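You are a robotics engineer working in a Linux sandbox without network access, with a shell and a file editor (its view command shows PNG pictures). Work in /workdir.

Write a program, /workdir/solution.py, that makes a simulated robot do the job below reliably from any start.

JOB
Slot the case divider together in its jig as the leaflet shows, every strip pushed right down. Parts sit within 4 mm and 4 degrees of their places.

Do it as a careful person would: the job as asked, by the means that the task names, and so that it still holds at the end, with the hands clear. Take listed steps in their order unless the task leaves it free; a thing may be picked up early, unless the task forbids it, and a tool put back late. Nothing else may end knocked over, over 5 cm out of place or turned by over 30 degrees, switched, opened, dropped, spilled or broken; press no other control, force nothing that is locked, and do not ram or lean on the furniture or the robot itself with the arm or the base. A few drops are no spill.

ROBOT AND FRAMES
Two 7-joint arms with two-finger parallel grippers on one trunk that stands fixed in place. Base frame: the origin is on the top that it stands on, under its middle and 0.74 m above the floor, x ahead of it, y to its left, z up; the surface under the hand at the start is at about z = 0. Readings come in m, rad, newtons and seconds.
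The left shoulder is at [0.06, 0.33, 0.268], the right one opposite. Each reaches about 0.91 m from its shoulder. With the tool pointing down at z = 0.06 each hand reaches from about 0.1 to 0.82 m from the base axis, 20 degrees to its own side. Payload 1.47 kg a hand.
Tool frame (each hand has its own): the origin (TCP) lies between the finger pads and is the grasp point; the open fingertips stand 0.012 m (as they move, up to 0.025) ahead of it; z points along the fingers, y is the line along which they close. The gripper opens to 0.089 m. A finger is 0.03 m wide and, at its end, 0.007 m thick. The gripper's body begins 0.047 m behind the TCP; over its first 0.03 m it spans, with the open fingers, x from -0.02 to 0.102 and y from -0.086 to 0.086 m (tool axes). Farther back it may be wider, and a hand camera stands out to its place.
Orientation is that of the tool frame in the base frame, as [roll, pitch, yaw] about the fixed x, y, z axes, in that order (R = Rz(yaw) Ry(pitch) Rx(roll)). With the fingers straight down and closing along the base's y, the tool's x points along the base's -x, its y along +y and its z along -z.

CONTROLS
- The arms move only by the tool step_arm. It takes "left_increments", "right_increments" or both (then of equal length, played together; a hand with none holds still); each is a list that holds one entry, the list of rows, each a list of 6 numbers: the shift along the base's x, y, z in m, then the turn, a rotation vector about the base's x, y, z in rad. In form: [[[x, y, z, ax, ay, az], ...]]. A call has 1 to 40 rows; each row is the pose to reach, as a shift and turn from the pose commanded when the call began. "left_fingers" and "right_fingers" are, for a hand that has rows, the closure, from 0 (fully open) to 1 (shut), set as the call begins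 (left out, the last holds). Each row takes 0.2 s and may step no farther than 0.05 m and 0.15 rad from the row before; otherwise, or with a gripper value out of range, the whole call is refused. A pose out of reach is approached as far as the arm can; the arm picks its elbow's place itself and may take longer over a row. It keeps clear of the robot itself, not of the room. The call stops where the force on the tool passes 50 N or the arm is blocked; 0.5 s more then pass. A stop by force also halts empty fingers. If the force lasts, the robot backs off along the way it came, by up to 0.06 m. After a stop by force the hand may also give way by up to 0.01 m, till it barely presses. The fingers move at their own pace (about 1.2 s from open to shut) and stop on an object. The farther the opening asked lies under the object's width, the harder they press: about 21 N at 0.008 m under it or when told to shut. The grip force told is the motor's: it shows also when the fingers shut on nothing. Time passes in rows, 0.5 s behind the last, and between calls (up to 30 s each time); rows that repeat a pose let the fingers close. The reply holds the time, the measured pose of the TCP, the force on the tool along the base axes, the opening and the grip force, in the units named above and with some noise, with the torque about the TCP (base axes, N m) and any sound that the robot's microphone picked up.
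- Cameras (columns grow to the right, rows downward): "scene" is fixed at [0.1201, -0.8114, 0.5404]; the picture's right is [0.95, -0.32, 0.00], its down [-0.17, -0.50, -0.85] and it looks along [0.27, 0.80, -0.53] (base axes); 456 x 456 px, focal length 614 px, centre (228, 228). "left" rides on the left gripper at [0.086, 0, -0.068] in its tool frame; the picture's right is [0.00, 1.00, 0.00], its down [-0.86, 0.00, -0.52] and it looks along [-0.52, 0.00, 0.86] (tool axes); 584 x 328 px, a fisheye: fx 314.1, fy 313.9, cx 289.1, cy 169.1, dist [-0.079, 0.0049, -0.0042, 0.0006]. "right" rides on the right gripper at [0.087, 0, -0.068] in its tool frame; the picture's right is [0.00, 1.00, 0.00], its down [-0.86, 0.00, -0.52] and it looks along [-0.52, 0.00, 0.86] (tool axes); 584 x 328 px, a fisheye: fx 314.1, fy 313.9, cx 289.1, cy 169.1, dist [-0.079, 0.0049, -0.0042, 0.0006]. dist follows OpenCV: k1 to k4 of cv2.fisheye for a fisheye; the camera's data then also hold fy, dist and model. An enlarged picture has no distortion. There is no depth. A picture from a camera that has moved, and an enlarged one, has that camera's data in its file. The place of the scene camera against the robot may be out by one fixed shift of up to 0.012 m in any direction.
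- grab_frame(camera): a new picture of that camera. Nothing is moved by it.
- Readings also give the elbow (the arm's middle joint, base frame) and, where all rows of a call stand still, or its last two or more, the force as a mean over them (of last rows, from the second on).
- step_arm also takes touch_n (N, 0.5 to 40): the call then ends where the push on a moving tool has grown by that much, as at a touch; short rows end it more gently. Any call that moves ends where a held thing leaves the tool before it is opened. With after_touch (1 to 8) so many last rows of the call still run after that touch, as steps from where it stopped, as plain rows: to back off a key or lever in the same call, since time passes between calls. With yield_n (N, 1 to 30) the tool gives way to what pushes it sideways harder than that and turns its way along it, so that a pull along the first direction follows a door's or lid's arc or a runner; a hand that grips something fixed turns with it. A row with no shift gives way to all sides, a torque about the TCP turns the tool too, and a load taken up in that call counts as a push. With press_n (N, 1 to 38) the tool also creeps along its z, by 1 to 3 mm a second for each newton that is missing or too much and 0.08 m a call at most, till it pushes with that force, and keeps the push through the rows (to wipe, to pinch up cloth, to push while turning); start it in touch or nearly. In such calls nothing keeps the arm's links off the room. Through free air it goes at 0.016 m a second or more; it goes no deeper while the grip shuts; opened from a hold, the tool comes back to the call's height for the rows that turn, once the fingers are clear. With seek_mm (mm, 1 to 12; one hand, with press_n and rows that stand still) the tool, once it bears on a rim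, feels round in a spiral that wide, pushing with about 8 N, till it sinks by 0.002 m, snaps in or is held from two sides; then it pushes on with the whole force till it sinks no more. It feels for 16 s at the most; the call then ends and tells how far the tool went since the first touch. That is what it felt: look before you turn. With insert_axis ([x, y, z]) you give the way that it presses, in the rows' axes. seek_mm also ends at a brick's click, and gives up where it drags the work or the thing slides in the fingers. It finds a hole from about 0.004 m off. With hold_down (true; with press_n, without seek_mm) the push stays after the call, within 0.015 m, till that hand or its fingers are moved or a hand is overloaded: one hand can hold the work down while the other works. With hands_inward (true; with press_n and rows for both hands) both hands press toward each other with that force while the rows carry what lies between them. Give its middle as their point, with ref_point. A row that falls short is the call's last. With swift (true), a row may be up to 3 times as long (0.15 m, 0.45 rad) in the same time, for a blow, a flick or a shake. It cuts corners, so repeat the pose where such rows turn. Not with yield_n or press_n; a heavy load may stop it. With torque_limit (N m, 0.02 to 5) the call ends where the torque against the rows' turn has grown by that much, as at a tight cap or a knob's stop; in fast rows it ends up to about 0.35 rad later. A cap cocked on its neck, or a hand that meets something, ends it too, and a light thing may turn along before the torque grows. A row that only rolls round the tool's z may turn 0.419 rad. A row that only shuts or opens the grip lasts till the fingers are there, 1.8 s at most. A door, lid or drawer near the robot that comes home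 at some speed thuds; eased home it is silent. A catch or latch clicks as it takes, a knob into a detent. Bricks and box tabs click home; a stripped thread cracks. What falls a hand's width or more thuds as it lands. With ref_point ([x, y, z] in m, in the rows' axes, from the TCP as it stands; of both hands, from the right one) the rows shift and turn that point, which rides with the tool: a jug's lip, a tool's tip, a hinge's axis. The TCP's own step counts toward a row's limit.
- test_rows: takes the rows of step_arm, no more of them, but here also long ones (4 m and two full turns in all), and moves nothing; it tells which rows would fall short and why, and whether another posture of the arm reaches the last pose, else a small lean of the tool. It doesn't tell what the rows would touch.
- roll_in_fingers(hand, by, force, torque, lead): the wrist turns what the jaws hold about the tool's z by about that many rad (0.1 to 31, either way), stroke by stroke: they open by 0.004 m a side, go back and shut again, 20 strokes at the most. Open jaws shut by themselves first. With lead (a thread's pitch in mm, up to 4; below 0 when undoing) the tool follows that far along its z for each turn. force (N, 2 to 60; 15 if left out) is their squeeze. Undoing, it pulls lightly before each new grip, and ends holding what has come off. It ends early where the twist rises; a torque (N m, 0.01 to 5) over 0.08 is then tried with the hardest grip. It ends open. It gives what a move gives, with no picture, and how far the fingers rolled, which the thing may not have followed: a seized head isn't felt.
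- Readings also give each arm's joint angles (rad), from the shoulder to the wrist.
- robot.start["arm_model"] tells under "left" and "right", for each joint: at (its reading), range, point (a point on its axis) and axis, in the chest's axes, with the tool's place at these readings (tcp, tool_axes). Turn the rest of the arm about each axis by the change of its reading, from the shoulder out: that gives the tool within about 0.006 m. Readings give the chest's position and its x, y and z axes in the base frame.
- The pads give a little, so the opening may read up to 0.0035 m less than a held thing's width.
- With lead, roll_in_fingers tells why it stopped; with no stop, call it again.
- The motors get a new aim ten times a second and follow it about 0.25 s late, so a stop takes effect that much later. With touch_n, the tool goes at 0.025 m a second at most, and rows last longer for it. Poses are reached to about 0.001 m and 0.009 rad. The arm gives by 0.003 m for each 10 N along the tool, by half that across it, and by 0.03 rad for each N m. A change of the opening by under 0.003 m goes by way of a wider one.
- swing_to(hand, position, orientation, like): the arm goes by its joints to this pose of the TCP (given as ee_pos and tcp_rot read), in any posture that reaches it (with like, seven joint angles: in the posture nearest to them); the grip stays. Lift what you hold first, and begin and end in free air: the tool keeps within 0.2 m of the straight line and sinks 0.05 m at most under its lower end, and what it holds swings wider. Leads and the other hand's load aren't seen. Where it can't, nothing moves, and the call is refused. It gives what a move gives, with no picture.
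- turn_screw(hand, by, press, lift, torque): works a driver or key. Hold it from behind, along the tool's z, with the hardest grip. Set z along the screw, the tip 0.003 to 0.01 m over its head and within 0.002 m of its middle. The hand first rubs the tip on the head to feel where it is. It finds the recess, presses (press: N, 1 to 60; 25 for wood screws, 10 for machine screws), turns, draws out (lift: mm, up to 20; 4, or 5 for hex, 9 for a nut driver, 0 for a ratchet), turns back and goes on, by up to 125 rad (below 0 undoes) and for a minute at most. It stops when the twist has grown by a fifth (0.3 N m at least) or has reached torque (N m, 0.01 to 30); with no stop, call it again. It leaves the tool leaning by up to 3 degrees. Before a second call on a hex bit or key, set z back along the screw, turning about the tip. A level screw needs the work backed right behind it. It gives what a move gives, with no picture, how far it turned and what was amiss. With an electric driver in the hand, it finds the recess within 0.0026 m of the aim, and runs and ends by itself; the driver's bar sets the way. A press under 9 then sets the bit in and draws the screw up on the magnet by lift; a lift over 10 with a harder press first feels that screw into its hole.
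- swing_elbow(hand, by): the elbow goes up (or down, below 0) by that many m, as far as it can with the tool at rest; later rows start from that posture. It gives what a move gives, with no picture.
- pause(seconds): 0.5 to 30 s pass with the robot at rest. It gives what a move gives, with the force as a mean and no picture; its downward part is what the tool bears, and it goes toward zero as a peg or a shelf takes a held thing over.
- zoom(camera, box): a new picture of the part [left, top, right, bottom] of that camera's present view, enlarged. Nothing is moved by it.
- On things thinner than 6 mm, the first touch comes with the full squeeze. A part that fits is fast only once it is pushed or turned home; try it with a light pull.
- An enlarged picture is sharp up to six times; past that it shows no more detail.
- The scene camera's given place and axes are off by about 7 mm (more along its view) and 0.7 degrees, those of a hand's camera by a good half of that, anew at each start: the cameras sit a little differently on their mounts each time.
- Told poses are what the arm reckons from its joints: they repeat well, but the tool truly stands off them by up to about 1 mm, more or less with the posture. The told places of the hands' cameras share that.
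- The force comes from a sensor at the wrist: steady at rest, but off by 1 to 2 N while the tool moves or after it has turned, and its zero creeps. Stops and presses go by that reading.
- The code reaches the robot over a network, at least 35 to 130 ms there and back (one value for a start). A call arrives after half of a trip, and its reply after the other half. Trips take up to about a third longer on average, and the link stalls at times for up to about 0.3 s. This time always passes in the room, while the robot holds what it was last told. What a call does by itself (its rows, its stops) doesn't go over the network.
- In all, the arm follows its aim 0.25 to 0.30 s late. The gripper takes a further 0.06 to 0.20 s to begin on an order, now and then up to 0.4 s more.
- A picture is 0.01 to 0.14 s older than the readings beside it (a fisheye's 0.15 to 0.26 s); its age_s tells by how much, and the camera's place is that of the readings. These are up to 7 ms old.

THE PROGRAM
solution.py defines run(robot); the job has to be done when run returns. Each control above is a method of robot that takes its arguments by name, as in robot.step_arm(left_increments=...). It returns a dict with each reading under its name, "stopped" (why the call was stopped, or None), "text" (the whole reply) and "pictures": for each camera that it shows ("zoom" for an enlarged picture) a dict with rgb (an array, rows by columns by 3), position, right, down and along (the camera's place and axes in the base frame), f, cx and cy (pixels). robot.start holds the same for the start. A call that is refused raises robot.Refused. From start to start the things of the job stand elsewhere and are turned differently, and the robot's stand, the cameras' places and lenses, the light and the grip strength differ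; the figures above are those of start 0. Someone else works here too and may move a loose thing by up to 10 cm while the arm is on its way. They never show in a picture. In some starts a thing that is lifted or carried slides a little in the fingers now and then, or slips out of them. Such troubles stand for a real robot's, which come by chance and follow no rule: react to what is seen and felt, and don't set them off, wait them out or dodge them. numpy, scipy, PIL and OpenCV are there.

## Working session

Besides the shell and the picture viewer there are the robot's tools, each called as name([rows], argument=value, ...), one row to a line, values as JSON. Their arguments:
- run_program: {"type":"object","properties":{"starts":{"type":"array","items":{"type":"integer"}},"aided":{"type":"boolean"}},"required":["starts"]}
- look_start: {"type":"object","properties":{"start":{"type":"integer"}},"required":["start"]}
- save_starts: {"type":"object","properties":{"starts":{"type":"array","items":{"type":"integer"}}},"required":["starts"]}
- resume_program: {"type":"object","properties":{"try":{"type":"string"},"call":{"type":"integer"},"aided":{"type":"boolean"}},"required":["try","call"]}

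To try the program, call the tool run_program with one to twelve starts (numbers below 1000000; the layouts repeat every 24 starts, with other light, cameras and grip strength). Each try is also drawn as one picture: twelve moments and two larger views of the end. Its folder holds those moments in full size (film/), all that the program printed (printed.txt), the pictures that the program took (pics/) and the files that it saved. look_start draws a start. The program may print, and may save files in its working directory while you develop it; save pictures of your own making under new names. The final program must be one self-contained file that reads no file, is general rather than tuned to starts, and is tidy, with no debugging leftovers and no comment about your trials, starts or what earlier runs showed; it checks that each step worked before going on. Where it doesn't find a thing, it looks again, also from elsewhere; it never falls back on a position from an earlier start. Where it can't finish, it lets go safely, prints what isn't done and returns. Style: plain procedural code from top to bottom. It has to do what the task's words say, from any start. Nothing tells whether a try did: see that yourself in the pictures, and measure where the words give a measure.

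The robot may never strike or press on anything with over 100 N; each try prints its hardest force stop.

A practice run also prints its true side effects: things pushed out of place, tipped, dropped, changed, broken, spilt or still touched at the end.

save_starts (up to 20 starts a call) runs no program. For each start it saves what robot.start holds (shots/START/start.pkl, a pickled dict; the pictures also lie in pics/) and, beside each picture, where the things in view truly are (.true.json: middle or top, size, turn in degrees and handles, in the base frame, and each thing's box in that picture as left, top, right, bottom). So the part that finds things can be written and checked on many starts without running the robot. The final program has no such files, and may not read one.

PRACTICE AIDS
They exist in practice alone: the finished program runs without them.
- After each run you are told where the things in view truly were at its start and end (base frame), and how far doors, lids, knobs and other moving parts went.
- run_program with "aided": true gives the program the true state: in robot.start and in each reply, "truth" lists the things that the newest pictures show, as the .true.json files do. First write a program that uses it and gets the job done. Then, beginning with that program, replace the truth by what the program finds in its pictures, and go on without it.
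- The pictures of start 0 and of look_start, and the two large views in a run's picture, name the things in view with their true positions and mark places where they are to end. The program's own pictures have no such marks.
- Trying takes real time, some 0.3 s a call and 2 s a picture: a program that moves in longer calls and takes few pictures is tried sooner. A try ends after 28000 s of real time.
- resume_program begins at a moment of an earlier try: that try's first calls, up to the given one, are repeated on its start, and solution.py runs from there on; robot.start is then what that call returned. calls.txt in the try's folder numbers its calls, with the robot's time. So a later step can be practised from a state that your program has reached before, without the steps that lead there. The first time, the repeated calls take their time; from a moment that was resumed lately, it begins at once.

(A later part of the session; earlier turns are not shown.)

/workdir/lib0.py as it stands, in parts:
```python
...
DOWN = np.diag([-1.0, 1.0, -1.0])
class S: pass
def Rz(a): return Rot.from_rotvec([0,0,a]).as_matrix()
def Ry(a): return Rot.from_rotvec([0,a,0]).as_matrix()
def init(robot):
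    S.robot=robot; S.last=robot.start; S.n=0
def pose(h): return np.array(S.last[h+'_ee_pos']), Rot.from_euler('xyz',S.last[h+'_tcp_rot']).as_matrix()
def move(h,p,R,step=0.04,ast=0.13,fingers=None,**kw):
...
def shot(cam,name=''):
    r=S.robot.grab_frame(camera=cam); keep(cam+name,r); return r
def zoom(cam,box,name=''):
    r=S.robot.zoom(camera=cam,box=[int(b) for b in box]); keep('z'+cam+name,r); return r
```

run_program(starts=[1], aided=true)

```text
start 1: the program ran to its end; ended at 11 s after 15 calls; force stops 0; side effects: none; picture: runs/004_start1/film.png
truly, at the start (base frame, m): long divider strip middle [0.433, 0.306, 0.052], turned -8.0 degrees; long divider strip middle [0.426, 0.262, 0.052], turned -8.0 degrees; long divider strip middle [0.42, 0.217, 0.052], turned -8.0 degrees; short divider strip middle [0.444, -0.315, 0.052], turned 0.0 degrees; short divider strip middle [0.444, -0.36, 0.052], turned 0.0 degrees; short divider strip middle [0.443, -0.405, 0.052], turned 0.0 degrees; short divider strip middle [0.443, -0.45, 0.052], turned 0.0 degrees; short strip stand middle [0.443, -0.383, 0.018], turned -90.0 degrees; long strip stand middle [0.426, 0.262, 0.018], turned -98.0 degrees; leaflet middle [0.701, -0.03, 0.133], turned -86.0 degrees
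truly, at the end (base frame, m): long divider strip middle [0.433, 0.306, 0.052], turned -8.0 degrees; long divider strip middle [0.426, 0.262, 0.052], turned -8.0 degrees; long divider strip middle [0.42, 0.217, 0.052], turned -8.0 degrees; short divider strip middle [0.444, -0.315, 0.052], turned 0.0 degrees; short divider strip middle [0.444, -0.36, 0.052], turned 0.0 degrees; short divider strip middle [0.443, -0.405, 0.052], turned 0.0 degrees; short divider strip middle [0.443, -0.45, 0.052], turned 0.0 degrees; short strip stand middle [0.443, -0.383, 0.018], turned -90.0 degrees; leaflet middle [0.701, -0.03, 0.133], turned -86.0 degrees; long strip stand middle [0.426, 0.262, 0.018], turned -98.0 degrees
tion': array([-0.1406, -0.0335,  1.3379]), 'right': array([-0.1106, -0.9939,  0.    ]), 'down': array([-0.906 ,  0.1008, -0.4111]), 'along': array([ 0.4085, -0.0454, -0.9116]), 'f': 1261.9, 'cx': 331.2, 'cy': 475.2, 'age_s': 0.047, 'rgb': (456, 456, 3)}
left move [ 0.36 -0.06  0.22] -> [0.36, -0.0574, 0.22] [3.14, -0.002, 3.142] F [-0.2, -0.1, 0.0] T [0.02, -0.03, 0.0] gap 0.0888 0.0 None 10.9 []
[{'name': 'long divider strip', 'centre': [0.433, 0.306, 0.052], 'size': [0.3, 0.003, 0.08], 'yaw': -8.0, 'tilt': 0, 'foot_top_z': [0.012, 0.092]}, {'name': 'long divider strip', 'centre': [0.426, 0.262, 0.052], 'size': [0.3, 0.003, 0.08], 'yaw': -8.0, 'tilt': 0, 'foot_top_z': [0.012, 0.092]}, {'name': 'long divider strip', 'centre': [0.42, 0.217, 0.052], 'size': [0.3, 0.003, 0.08], 'yaw': -8.0, 'tilt': 0, 'foot_top_z': [0.012, 0.092]}, {'name': 'short divider strip', 'centre': [0.444, -0.315, 0.052], 'size': [0.24, 0.003, 0.08], 'yaw': 0.0, 'tilt': 0, 'foot_top_z': [0.012, 0.092]}, {'name': 'short divider strip', 'centre': [0.444, -0.36, 0.052], 'size': [0.24, 0.003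, 0.08], 'yaw': 0.0, 'tilt': 0, 'foot_top_z': [0.012, 0.092]}, {'name': 'short divider strip', 'centre': [0.443, -0.405, 0.052], 'size': [0.24, 0.003, 0.08], 'yaw': 0.0, 'tilt': 0, 'foot_top_z': [0.012, 0.092]}, {'name': 'short divider strip', 'centre': [0.443, -0.45, 0.052], 'size': [0.24, 0.003, 0.08], 'yaw': 0.0, 'tilt': 0, 'foot_top_z': [0.012, 0.092]}, {'name': 'short strip stand', 'centre': [0.443, -0.383, 0.018], 'size': [0.179, 0.22, 0.036], 'yaw': -90.0, 'tilt': 0, 'foot_top_z': [0.0, 0.036]}, {'name': 'leaflet', 'centre': [0.701, -0.03, 0.133], 'size': [0.42, 0.193, 0.265], 'yaw': -86.0, 'tilt': 0, 'foot_top_z': [0.0, 0.265]}, {'name': 'long strip stand', 'centre': [0.426, 0.262, 0.018], 'size': [0.134, 0.16, 0.036], 'yaw': -98.0, 'tilt': 0, 'foot_top_z': [0.0, 0.036]}]
0.43 times; it has an f, cx and cy of its own {'position': array([ 0.2744, -0.0578,  0.2883]), 'right': array([ 1.e-04,  1.e+00, -2.e-04]), 'down': array([0.8559, 0.    , 0.5172]), 'along': array([ 5.172e-01, -2.000e-04, -8.559e-01]), 'f': 136.2, 'cx': 291.8, 'cy': 291.8, 'age_s': 0.186, 'rgb': (584, 584, 3)}
2.18 times; it has an f, cx and cy of its own {'position': array([ 0.2744, -0.0579,  0.2884]), 'right': array([ 2.e-04,  1.e+00, -2.e-04]), 'down': array([ 8.559e-01, -1.000e-04,  5.172e-01]), 'along': array([ 5.172e-01, -2.000e-04, -8.559e-01]), 'f': 683.7, 'cx': 691.9, 'cy': 582.0, 'age_s': 0.183, 'rgb': (584, 584, 3)}
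```

```bash
cd /workdir; ls -R runs/004_start1; cut -c1-400 runs/004_start1/printed.txt; cat runs/004_start1/calls.txt | cut -c1-200
```

```text
runs/004_start1:
001_left.pkl
002_zleft.pkl
003_scene.pkl
004_zscene.pkl
005_zscene.pkl
006_zscene.pkl
007_zscene.pkl
008_zscene.pkl
009_left.pkl
010_zleft.pkl
011_zleft.pkl
calls.txt
film
film.png
pics
printed.txt
solution.py

runs/004_start1/film:
00_0s.png
01_0s.png
02_7s.png
03_7s.png
04_7s.png
05_7s.png
06_7s.png
07_7s.png
08_7s.png
09_7s.png
10_11s.png
11_11s.png

runs/004_start1/pics:
000_left.json
000_left.png
000_right.json
000_right.png
000_scene.json
000_scene.png
003_left.json
003_left.png
004_zoom.json
004_zoom.png
007_scene.json
007_scene.png
008_zoom.json
008_zoom.png
009_zoom.json
009_zoom.png
010_zoom.json
010_zoom.png
011_zoom.json
011_zoom.png
012_zoom.json
012_zoom.png
014_left.json
014_left.png
015_zoom.json
015_zoom.png
016_zoom.json
016_zoom.png
[{'name': 'long divider strip', 'centre': [0.433, 0.306, 0.052], 'size': [0.3, 0.003, 0.08], 'yaw': -8.0, 'tilt': 0, 'foot_top_z': [0.012, 0.092]}, {'name': 'long divider strip', 'centre': [0.426, 0.262, 0.052], 'size': [0.3, 0.003, 0.08], 'yaw': -8.0, 'tilt': 0, 'foot_top_z': [0.012, 0.092]}, {'name': 'long divider strip', 'centre': [0.42, 0.217, 0.052], 'size': [0.3, 0.003, 0.08], 'yaw': -8.0, '
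right move [ 0.4  -0.42  0.3 ] -> [0.3997, -0.4201, 0.3006] [3.14, 0.003, -3.141] F [0.0, -0.1, 0.1] T [0.0, 0.01, -0.01] gap 0.0888 0.0 None 1.3 []
clock: 1.3
left_ee_pos: [0.3763, 0.1079, 0.3239]
left_tcp_rot: [3.141, 0.0, 3.14]
left_wrist_force: [-0.1, -0.1, 0.3]
left_torque: [0.01, -0.02, 0.0]
left_finger_gap: 0.0888
left_grip_force: 0.0
left_joint angles: [0.778, -0.318, -0.14, 2.086, -0.044, 1.372, -2.489]
left_elbow: [0.0351, 0.3651, 0.5631]
right_ee_pos: [0.3997, -0.4201, 0.3006]
right_tcp_rot: [3.14, 0.003, -3.141]
right_wrist_force: [0.0, -0.1, 0.1]
right_torque: [0.0, 0.01, -0.01]
right_finger_gap: 0.0888
right_grip_force: 0.0
right_joint angles: [0.948, -0.796, -0.857, 2.215, -0.571, 1.522, -2.845]
right_elbow: [-0.016, -0.504, 0.498]
right joints allow a turn about the tool's z of: [6.283, -0.873]
chest position: [0.0001, 0.0001, 0.2681]
chest axes: [[1.0, 0.0, 0.0], [0.0, 1.0, 0.0], [0.0, 0.0, 1.0]]
left move [0.42 0.   0.3 ] -> [0.4209, 0.0008, 0.2998] [-3.138, 0.398, -3.137] F [-0.1, 0.0, -0.2] T [-0.01, -0.03, 0.0] gap 0.0888 0.1 None 3.5 []
taken dict_keys(['stopped', 'text', 'taken', 'truth', 'pictures'])
1.07 times; it has an f, cx and cy of its own {'position': array([3.158e-01, 2.000e-04, 3.294e-01]), 'right': array([-0.0038,  1.    , -0.0047]), 'down': array([0.5871, 0.0061, 0.8096]), 'along': array([ 8.096e-01,  3.000e-04, -5.871e-01]), 'f': 337.2, 'cx': 289.7, 'cy': 302.7, 'age_s': 0.183, 'rgb': (584, 584, 3)}
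left move [0.4 0.3 0.3] -> [0.3995, 0.2981, 0.3006] [-3.142, 0.005, 3.14] F [0.0, 0.0, 0.1] T [-0.01, -0.01, 0.0] gap 0.0888 0.1 None 6.8 []
2.40 times; it has an f, cx and cy of its own {'position': array([-0.1406, -0.0335,  1.3379]), 'right': array([-0.1106, -0.9939,  0.    ]), 'down': array([-0.906 ,  0.1008, -0.4111]), 'along': array([ 0.4085, -0.0454, -0.9116]), 'f': 1261.9, 'cx': 331.2, 'cy': 475.2, 'age_s': 0.047, 'rgb': (456, 456, 3)}
left move [ 0.36 -0.06  0.22] -> [0.36, -0.0574, 0.22] [3.14, -0.002, 3.142] F [-0.2, -0.1, 0.0] T [0.02, -0.03, 0.0] gap 0.0888 0.0 None 10.9 []
[{'name': 'long divider strip', 'centre': [0.433, 0.306, 0.052], 'size': [0.3, 0.003, 0.08], 'yaw': -8.0, 'tilt': 0, 'foot_top_z': [0.012, 0.092]}, {'name': 'long divider strip', 'centre': [0.426, 0.262, 0.052], 'size': [0.3, 0.003, 0.08], 'yaw': -8.0, 'tilt': 0, 'foot_top_z': [0.012, 0.092]}, {'name': 'long divider strip', 'centre': [0.42, 0.217, 0.052], 'size': [0.3, 0.003, 0.08], 'yaw': -8.0, '
0.43 times; it has an f, cx and cy of its own {'position': array([ 0.2744, -0.0578,  0.2883]), 'right': array([ 1.e-04,  1.e+00, -2.e-04]), 'down': array([0.8559, 0.    , 0.5172]), 'along': array([ 5.172e-01, -2.000e-04, -8.559e-01]), 'f': 136.2, 'cx': 291.8, 'cy': 291.8, 'age_s': 0.186, 'rgb': (584, 584, 3)}
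2.18 times; it has an f, cx and cy of its own {'position': array([ 0.2744, -0.0579,  0.2884]), 'right': array([ 2.e-04,  1.e+00, -2.e-04]), 'down': array([ 8.559e-01, -1.000e-04,  5.172e-01]), 'along': array([ 5.172e-01, -2.000e-04, -8.559e-01]), 'f': 683.7, 'cx': 691.9, 'cy': 582.0, 'age_s': 0.183, 'rgb': (584, 584, 3)}
1 1.3 s step_arm
2 3.5 s step_arm
3 3.6 s grab_frame
4 3.8 s zoom
5 6.8 s step_arm
6 6.9 s grab_frame
7 7.0 s zoom
8 7.1 s zoom
9 7.3 s zoom
10 7.4 s zoom
11 7.5 s zoom
12 10.9 s step_arm
13 11.1 s grab_frame
14 11.2 s zoom
15 11.3 s zoom
```

```bash
cd /workdir; cat > mont.py <<'EOF'
import sys, numpy as np
from PIL import Image
def mont(files,out,cols=3,scale=1.0,rot=False):
    ims=[Image.open(f).convert('RGB') if isinstance(f,str) else Image.fromarray(f) for f in files]
    if rot: ims=[i.rotate(180) for i in ims]
    ims=[i.resize((int(i.width*scale),int(i.height*scale)),Image.LANCZOS) for i in ims]
    w=max(i.width for i in ims); h=max(i.height for i in ims)
    cols=min(cols,len(ims))
    M=Image.new('RGB',(w*cols,h*((len(ims)+cols-1)//cols)))
    for k,i in enumerate(ims): M.paste(i,((k%cols)*w,(k//cols)*h))
    M.save(out)
if __name__=='__main__':
    mont(sys.argv[4:],sys.argv[1],int(sys.argv[2]),float(sys.argv[3]))
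EOF
P=runs/004_start1/pics; python3 mont.py /tmp/a.png 2 1.3 $P/009_zoom.png $P/010_zoom.png $P/011_zoom.png $P/012_zoom.png; python3 mont.py /tmp/b.png 2 1 $P/004_zoom.png $P/014_left.png $P/015_zoom.png $P/016_zoom.png
```

```text
(no output)
```

View /tmp/a.png

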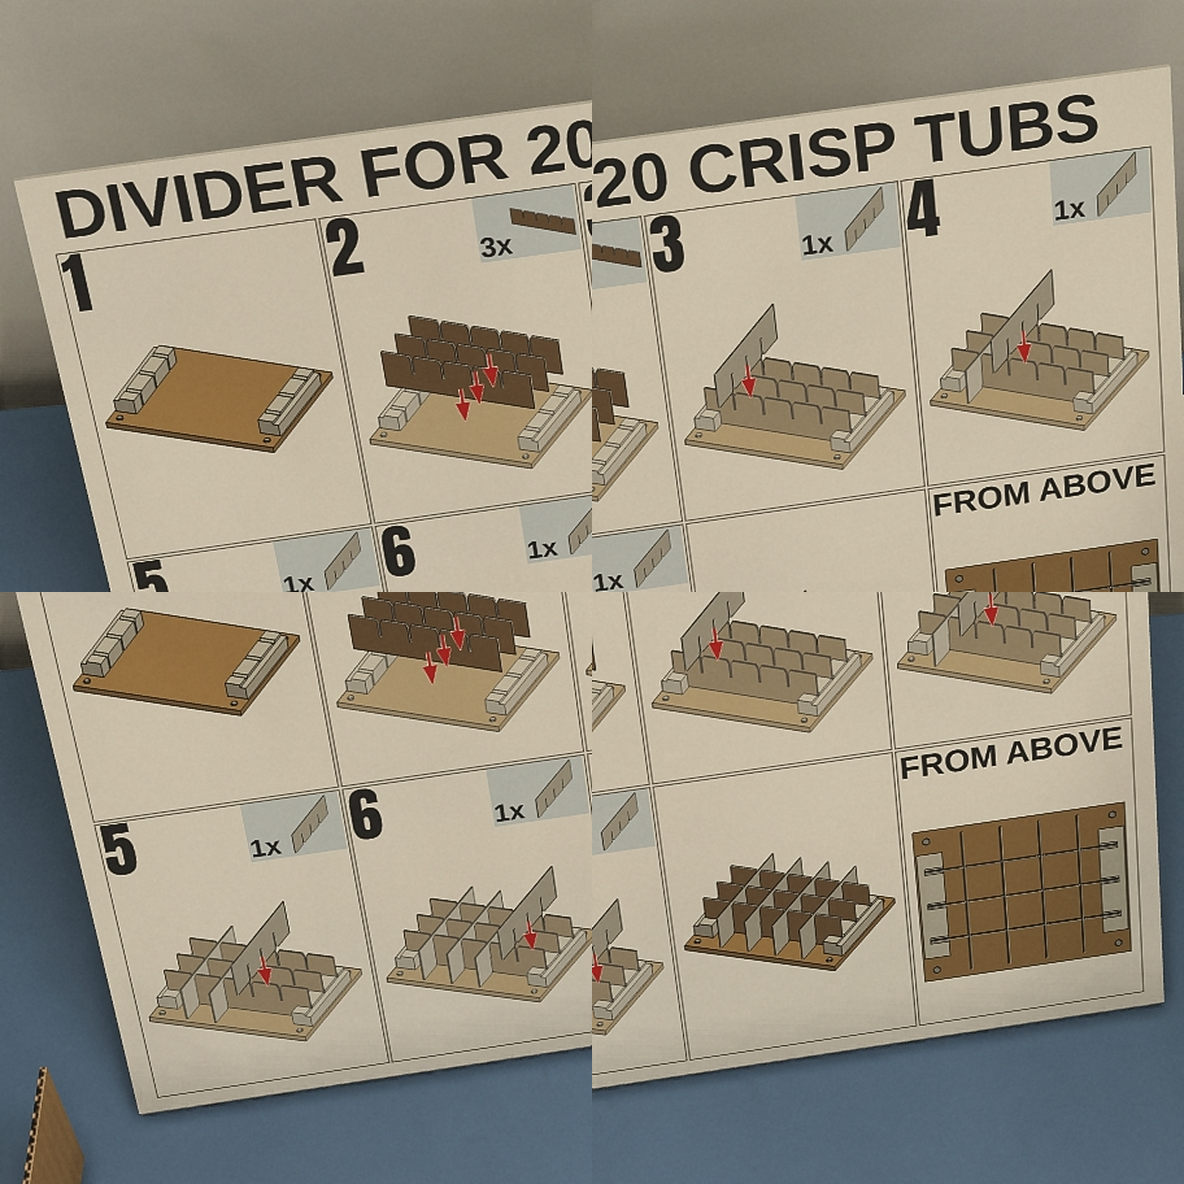

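View /tmp/b.png

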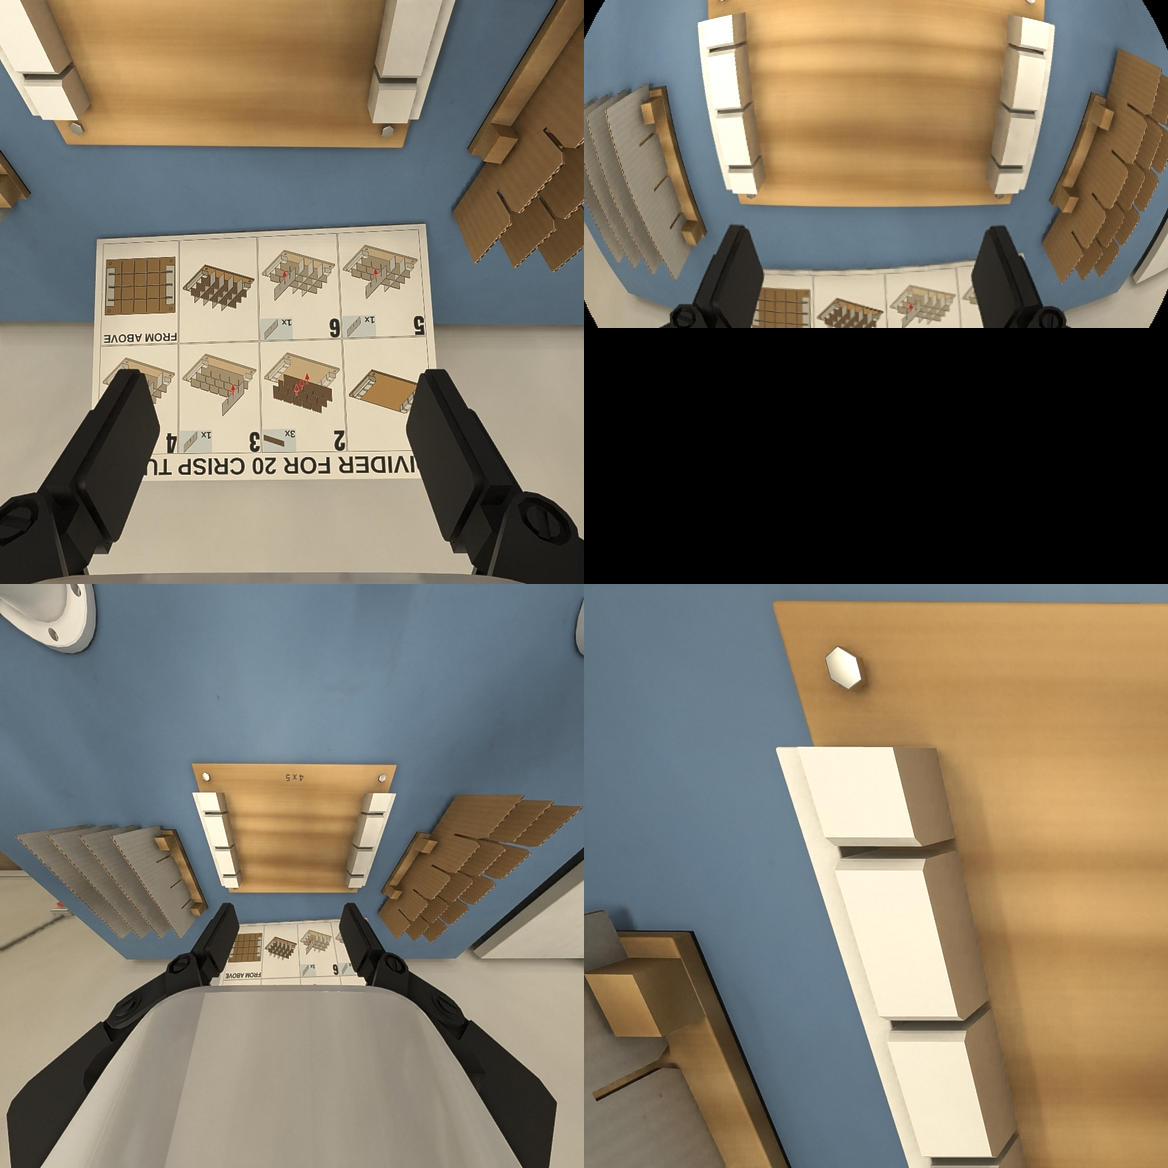

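```bash
cd /workdir; cat >> lib0.py <<'EOF'
CAM_P=np.array([0.0865,0,-0.068]); _a=np.arcsin(0.5172)
CAM_R=np.array([[0,1,0],[-np.cos(_a),0,-np.sin(_a)],[-np.sin(_a),0,np.cos(_a)]]).T
def fish(xy):
    xy=np.atleast_2d(xy); r=np.linalg.norm(xy,axis=1)+1e-9; t=np.arctan(r)
    td=t*(1-0.079*t**2+0.0049*t**4-0.0042*t**6+0.0006*t**8)
    return xy*(td/r)[:,None]*314+[289.1,169.1]
def look(h,P,half,name=''):
    p,R=pose(h); c=(R@CAM_R).T@(np.array(P)-p-R@CAM_P)
    uv=fish(c[:2]/c[2])[0]; s=half/np.linalg.norm(c)*314
    b=[max(0,uv[0]-s),max(0,uv[1]-s),min(584,uv[0]+s),min(328,uv[1]+s)]
    try: return zoom(h,b,name)
    except S.robot.Refused as e: print('refused',b,e)
def aim(h,P,dist,yaw,tilt):
    R=Rz(yaw)@Ry(_a-tilt)@DOWN
    c=np.array(P)-dist*(R@CAM_R)[:,2]
    return move(h,c-R@CAM_P,R)
EOF
cat lib0.py > solution.py; cat >> solution.py <<'EOF'
def run(robot):
    init(robot)
    J=np.array([0.385,-0.055,0.03])
    move('right',[0.40,-0.45,0.30],DOWN)
    for yaw,tilt,dist in [(0,0.2,0.33),(0.8,0.5,0.32),(1.57,0.2,0.33),(1.57,0.7,0.33),(2.3,0.4,0.36),(0,0.75,0.28)]:
        aim('left',J,dist,yaw,tilt)
        S.last=robot.pause(seconds=0.5)
        look('left',J,0.17,'jig')
        look('left',J+[0,0.14,0.01],0.10,'jig')
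        look('left',J+[0,-0.14,0.01],0.10,'jig')
    aim('left',J+[0,0.14,0],0.22,1.57,0.6); S.last=robot.pause(seconds=0.5)
    look('left',J+[0,0.14,0],0.03,'slot')
    aim('left',J+[0,0.14,0],0.24,1.57,0.1); S.last=robot.pause(seconds=0.5)
    look('left',J+[0,0.14,0],0.03,'slot')
    L=np.array([0.42,0.217,0.06])
    aim('left',L,0.28,1.57-0.14,0.95); S.last=robot.pause(seconds=0.5)
    look('left',L,0.15,'long'); look('left',L,0.05,'long')
    L=np.array([0.426,0.262,0.09])
    aim('left',L,0.28,-0.14,0.4); S.last=robot.pause(seconds=0.5)
    shot('left'); look('left',L,0.15,'long'); look('left',L,0.05,'long')
    L=np.array([0.444,-0.315,0.05])
    aim('right',L,0.28,-1.57,0.95); S.last=robot.pause(seconds=0.5)
    look('right',L,0.13,'short'); look('right',L-[0,0,0.02],0.04,'short')
    L=np.array([0.444,-0.383,0.09])
    aim('right',L,0.28,0,0.4); S.last=robot.pause(seconds=0.5)
    shot('right'); look('right',L,0.13,'short'); look('right',L,0.05,'short')
EOF
```

```text
(no output)
```

run_program(starts=[1], aided=true)

```text
start 1: the program ran to its end; ended at 49 s after 55 calls; force stops 0; side effects: none; picture: runs/005_start1/film.png
truly, at the start (base frame, m): long divider strip middle [0.433, 0.306, 0.052], turned -8.0 degrees; long divider strip middle [0.426, 0.262, 0.052], turned -8.0 degrees; long divider strip middle [0.42, 0.217, 0.052], turned -8.0 degrees; short divider strip middle [0.444, -0.315, 0.052], turned 0.0 degrees; short divider strip middle [0.444, -0.36, 0.052], turned 0.0 degrees; short divider strip middle [0.443, -0.405, 0.052], turned 0.0 degrees; short divider strip middle [0.443, -0.45, 0.052], turned 0.0 degrees; short strip stand middle [0.443, -0.383, 0.018], turned -90.0 degrees; long strip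 stand middle [0.426, 0.262, 0.018], turned -98.0 degrees; leaflet middle [0.701, -0.03, 0.133], turned -86.0 degrees
truly, at the end (base frame, m): long divider strip middle [0.433, 0.306, 0.052], turned -8.0 degrees; long divider strip middle [0.426, 0.262, 0.052], turned -8.0 degrees; long divider strip middle [0.42, 0.217, 0.052], turned -8.0 degrees; short divider strip middle [0.444, -0.315, 0.052], turned 0.0 degrees; short divider strip middle [0.444, -0.36, 0.052], turned 0.0 degrees; short divider strip middle [0.443, -0.405, 0.052], turned 0.0 degrees; short divider strip middle [0.443, -0.45, 0.052], turned 0.0 degrees; long strip stand middle [0.426, 0.262, 0.018], turned -98.0 degrees; short strip stand middle [0.443, -0.383, 0.018], turned -90.0 degrees
right move [ 0.4  -0.45  0.3 ] -> [0.3998, -0.45, 0.2996] [3.14, 0.002, -3.141] F [0.1, 0.0, -0.4] T [0.0, 0.02, -0.01] gap 0.0888 0.1 None 1.5 []
left move [ 0.378  -0.055   0.2603] -> [0.3779, -0.0548, 0.2599] [3.138, -0.344, 3.141] F [-0.2, 0.1, -0.3] T [-0.01, -0.02, 0.01] gap 0.0888 0.0 None 3.1 []
left move [ 0.3363 -0.1052  0.2391] -> [0.336, -0.1054, 0.2389] [-3.141, -0.047, -2.343] F [0.0, 0.3, -0.1] T [-0.04, 0.0, 0.0] gap 0.0888 0.1 None 6.7 []
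left move [ 0.385  -0.062   0.2603] -> [0.3853, -0.0615, 0.26] [3.138, -0.337, -1.564] F [-0.2, -0.1, -0.2] T [0.0, -0.01, 0.0] gap 0.0888 0.0 None 10.2 []
left move [ 0.3849 -0.1716  0.2287] -> [0.3849, -0.172, 0.2293] [-3.138, 0.15, -1.572] F [0.1, 0.0, -0.3] T [0.0, 0.01, 0.0] gap 0.0888 0.1 None 13.4 []
left move [ 0.4278 -0.103   0.2819] -> [0.4279, -0.1021, 0.2816] [3.138, -0.145, -0.838] F [-0.1, -0.4, -0.5] T [0.05, -0.01, 0.01] gap 0.0888 0.1 None 17.1 []
left move [ 0.2927 -0.055   0.186 ] -> [0.2927, -0.0557, 0.1858] [3.138, 0.211, 3.136] F [-0.2, -0.1, 0.0] T [0.02, -0.03, 0.01] gap 0.0888 0.1 None 22.9 []
left move [0.385  0.051  0.1486] -> [0.3849, 0.051, 0.1488] [-3.14, 0.058, -1.573] F [-0.2, -0.3, 0.0] T [0.03, -0.03, 0.0] gap 0.0888 0.1 None 27.6 []
left move [0.385  0.11   0.1703] -> [0.3842, 0.11, 0.1704] [-3.14, -0.452, -1.569] F [-0.7, 0.2, -0.4] T [-0.04, -0.09, 0.04] gap 0.0888 0.1 None 30.3 []
left move [0.403  0.0968 0.1946] -> [0.4039, 0.0978, 0.195] [-3.138, 0.408, -1.705] F [-0.1, -0.1, 0.1] T [-0.01, -0.01, -0.01] gap 0.0888 0.1 None 33.6 []
left move [0.3932 0.2666 0.2682] -> [0.3927, 0.2663, 0.2686] [3.14, -0.143, 2.997] F [0.4, -0.3, 0.3] T [0.03, 0.05, 0.0] gap 0.0888 0.0 None 38.2 []
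right move [ 0.4439 -0.1936  0.1846] -> [0.4439, -0.1929, 0.1849] [-3.136, 0.408, 1.571] F [-0.3, 0.1, -0.1] T [0.06, 0.0, 0.06] gap 0.0888 0.1 None 42.9 []
right move [ 0.4108 -0.383   0.2682] -> [0.4118, -0.3827, 0.2681] [3.133, -0.143, -3.142] F [0.2, -0.3, -0.3] T [0.04, 0.04, -0.01] gap 0.0888 0.1 None 47.6 []
```

```bash
cd /workdir; P=runs/005_start1/pics; F=($(ls $P/*_zoom.png)); python3 mont.py /tmp/a.png 6 0.5 ${F[@]:0:18};  python3 mont.py /tmp/b.png 4 0.8 ${F[@]:18:10} $(ls $P/04*_left.png $P/05*_right.png)
```

```text
ls: cannot access 'runs/005_start1/pics/04*_left.png': No such file or directory
ls: cannot access 'runs/005_start1/pics/05*_right.png': No such file or directory
```

View /tmp/a.png

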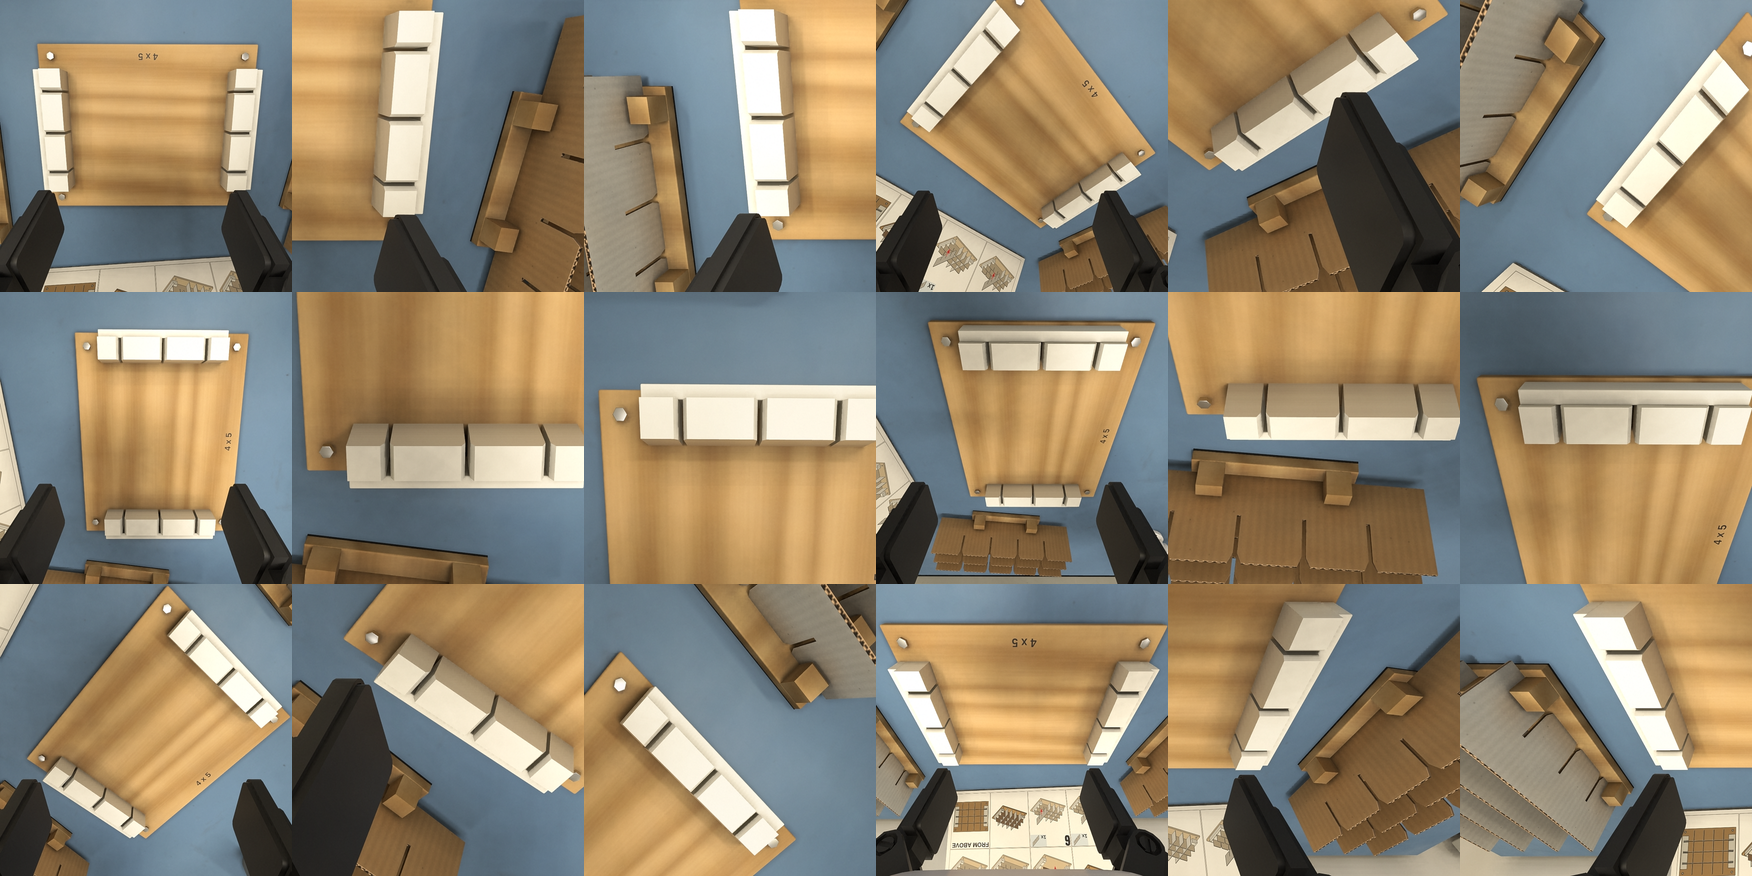

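View /tmp/b.png

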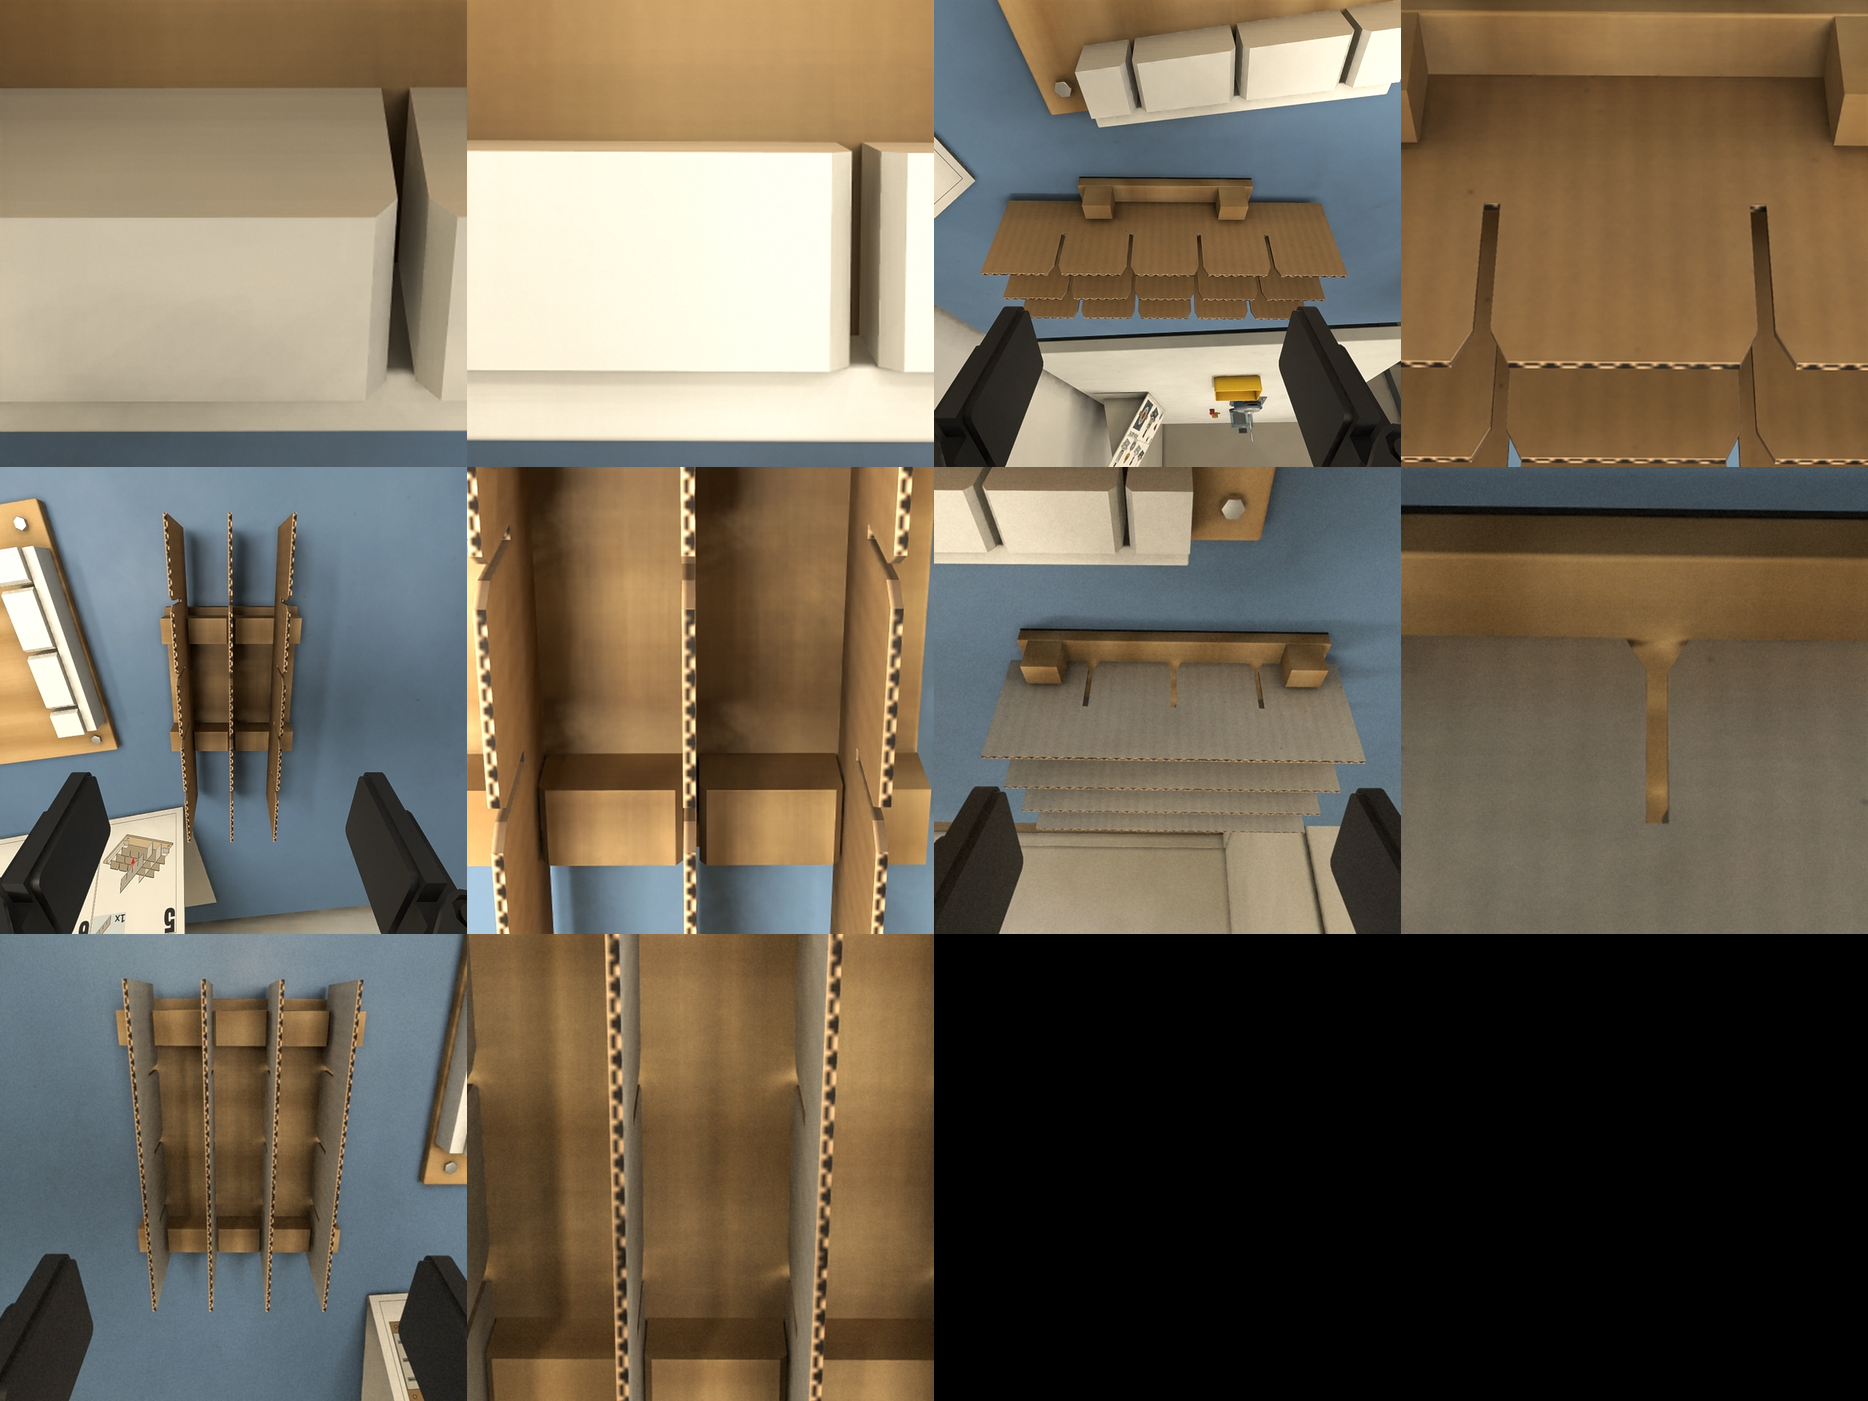

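```bash
cd /workdir; cat > dev0.py <<'EOF'
import pickle,glob,numpy as np,cv2
from scipy.spatial.transform import Rotation as Rot
from scipy.optimize import least_squares
from scipy.ndimage import map_coordinates
from mont import mont
np.set_printoptions(precision=4,suppress=True,linewidth=160)
def load(f):
    d=pickle.load(open(f,'rb')); p=dict(list(d['r']['pictures'].values())[0]); h='left' if 'left' in f.split('/')[-1] else 'right'
    p['tp']=np.array(d['last'][h+'_ee_pos']); p['tR']=Rot.from_euler('xyz',d['last'][h+'_tcp_rot']).as_matrix()
    p['R']=np.array([p['right'],p['down'],p['along']]).T; p['hand']=h; p['truth']=d['r'].get('truth')
    return p
def cam(p,c):
    return p['position']+p['R']@c[:3], p['R']@Rot.from_rotvec(c[3:6]).as_matrix()
def proj(p,P,c=np.zeros(7)):
    o,R=cam(p,c); q=(np.asarray(P)-o)@R
    return q[...,:2]/q[...,2:]*p['f']*(1+c[6])+[p['cx']-.5,p['cy']-.5]
def back(p,uv,z,c=np.zeros(7)):
    o,R=cam(p,c); uv=np.atleast_2d(uv); d=np.c_[(uv-[p['cx']-.5,p['cy']-.5])/p['f']/(1+c[6]),np.ones(len(uv))]@R.T
    return o+d*((z-o[2])/d[:,2:])
EOF
python3 -c "
from dev0 import *
V=[load(f) for f in sorted(glob.glob('runs/005_start1/*.pkl'))]
for v in V: print(v['hand'],v['tR'].T@(v['position']-v['tp']), Rot.from_matrix(v['tR'].T@v['R']).as_rotvec(), v['f'],v['cx'],v['cy'])
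print(back(V[0],[[76,87],[516,88],[96,411],[494,411]],0.012))
mont([V[6]['rgb'],V[9]['rgb']],'/tmp/a.png',2,1.5)
"
```

```text
left [ 0.086  -0.0003 -0.0684] [-0.4266 -0.429   1.5281] 430.8 294.4 295.7
left [ 0.086  -0.0003 -0.0684] [-0.4266 -0.4291  1.5281] 724.2 -85.6 287.1
left [ 0.086  -0.0003 -0.0684] [-0.4266 -0.4291  1.5281] 722.1 674.2 285.3
left [ 0.0861 -0.0006 -0.0682] [-0.4239 -0.4264  1.5291] 411.5 290.9 300.3
left [ 0.0861 -0.0006 -0.0682] [-0.4239 -0.4264  1.5291] 855.6 3.3 16.6
left [ 0.0861 -0.0006 -0.0682] [-0.4239 -0.4264  1.529 ] 556.3 582.0 504.2
left [ 0.0869 -0.0008 -0.0683] [-0.4229 -0.4255  1.5284] 428.1 294.5 299.4
left [ 0.0868 -0.0008 -0.0684] [-0.423  -0.4256  1.5284] 936.6 296.0 -32.7
left [ 0.0868 -0.0008 -0.0683] [-0.4231 -0.4255  1.5284] 781.3 293.8 594.2
left [ 0.0868 -0.0006 -0.0682] [-0.4245 -0.4248  1.5286] 433.5 290.8 294.6
left [ 0.0868 -0.0006 -0.0682] [-0.4245 -0.4248  1.5286] 1070.4 290.3 -37.3
left [ 0.0868 -0.0006 -0.0682] [-0.4244 -0.4249  1.5286] 596.8 290.7 494.0
left [ 0.0872 -0.0003 -0.0679] [-0.4244 -0.4251  1.5298] 494.6 294.5 293.3
left [ 0.0872 -0.0003 -0.0679] [-0.4244 -0.4251  1.5298] 962.3 571.2 0.2
left [ 0.0872 -0.0003 -0.0679] [-0.4245 -0.4251  1.5298] 706.8 15.4 549.9
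left [ 0.0861 -0.     -0.0682] [-0.4258 -0.4281  1.5284] 334.5 292.1 302.6
left [ 0.0861 -0.     -0.0682] [-0.4258 -0.4281  1.5284] 542.3 -76.7 275.1
left [ 0.0861 -0.     -0.0682] [-0.4258 -0.4281  1.5284] 540.3 660.2 273.5
left [ 0.0865 -0.0009 -0.0682] [-0.4236 -0.4256  1.5284] 2097.5 292.7 299.4
left [ 0.0871 -0.0007 -0.0684] [-0.4244 -0.4253  1.5282] 2178.6 295.7 288.9
left [ 0.0866 -0.0008 -0.068 ] [-0.4228 -0.4262  1.5279] 403.6 292.0 303.8
left [ 0.0866 -0.0008 -0.068 ] [-0.4227 -0.4261  1.5279] 1592.4 292.5 297.6
left [ 0.086  -0.0002 -0.0679] [-0.4257 -0.4279  1.5284] 314.1 289.1 169.1
left [ 0.086  -0.0002 -0.0679] [-0.4258 -0.4279  1.5284] 402.8 293.3 302.5
left [ 0.086  -0.0002 -0.0679] [-0.4257 -0.4278  1.5285] 1578.9 295.0 292.5
right [ 0.0874  0.0009 -0.0678] [-0.427  -0.4261  1.5294] 510.5 290.8 293.3
right [ 0.0874  0.0009 -0.0678] [-0.427  -0.426   1.5294] 2080.7 285.7 416.0
right [ 0.0857  0.0011 -0.0676] [-0.4252 -0.4272  1.5279] 314.1 289.1 169.1
right [ 0.0857  0.0011 -0.0676] [-0.4252 -0.4271  1.5279] 507.1 294.6 294.6
right [ 0.0857  0.0011 -0.0676] [-0.4252 -0.4272  1.5279] 1592.4 297.6 297.6
[[ 0.2333 -0.2156  0.012 ]
 [ 0.2343  0.1083  0.012 ]
 [ 0.4909 -0.2249  0.012 ]
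 [ 0.4913  0.1158  0.012 ]]
```

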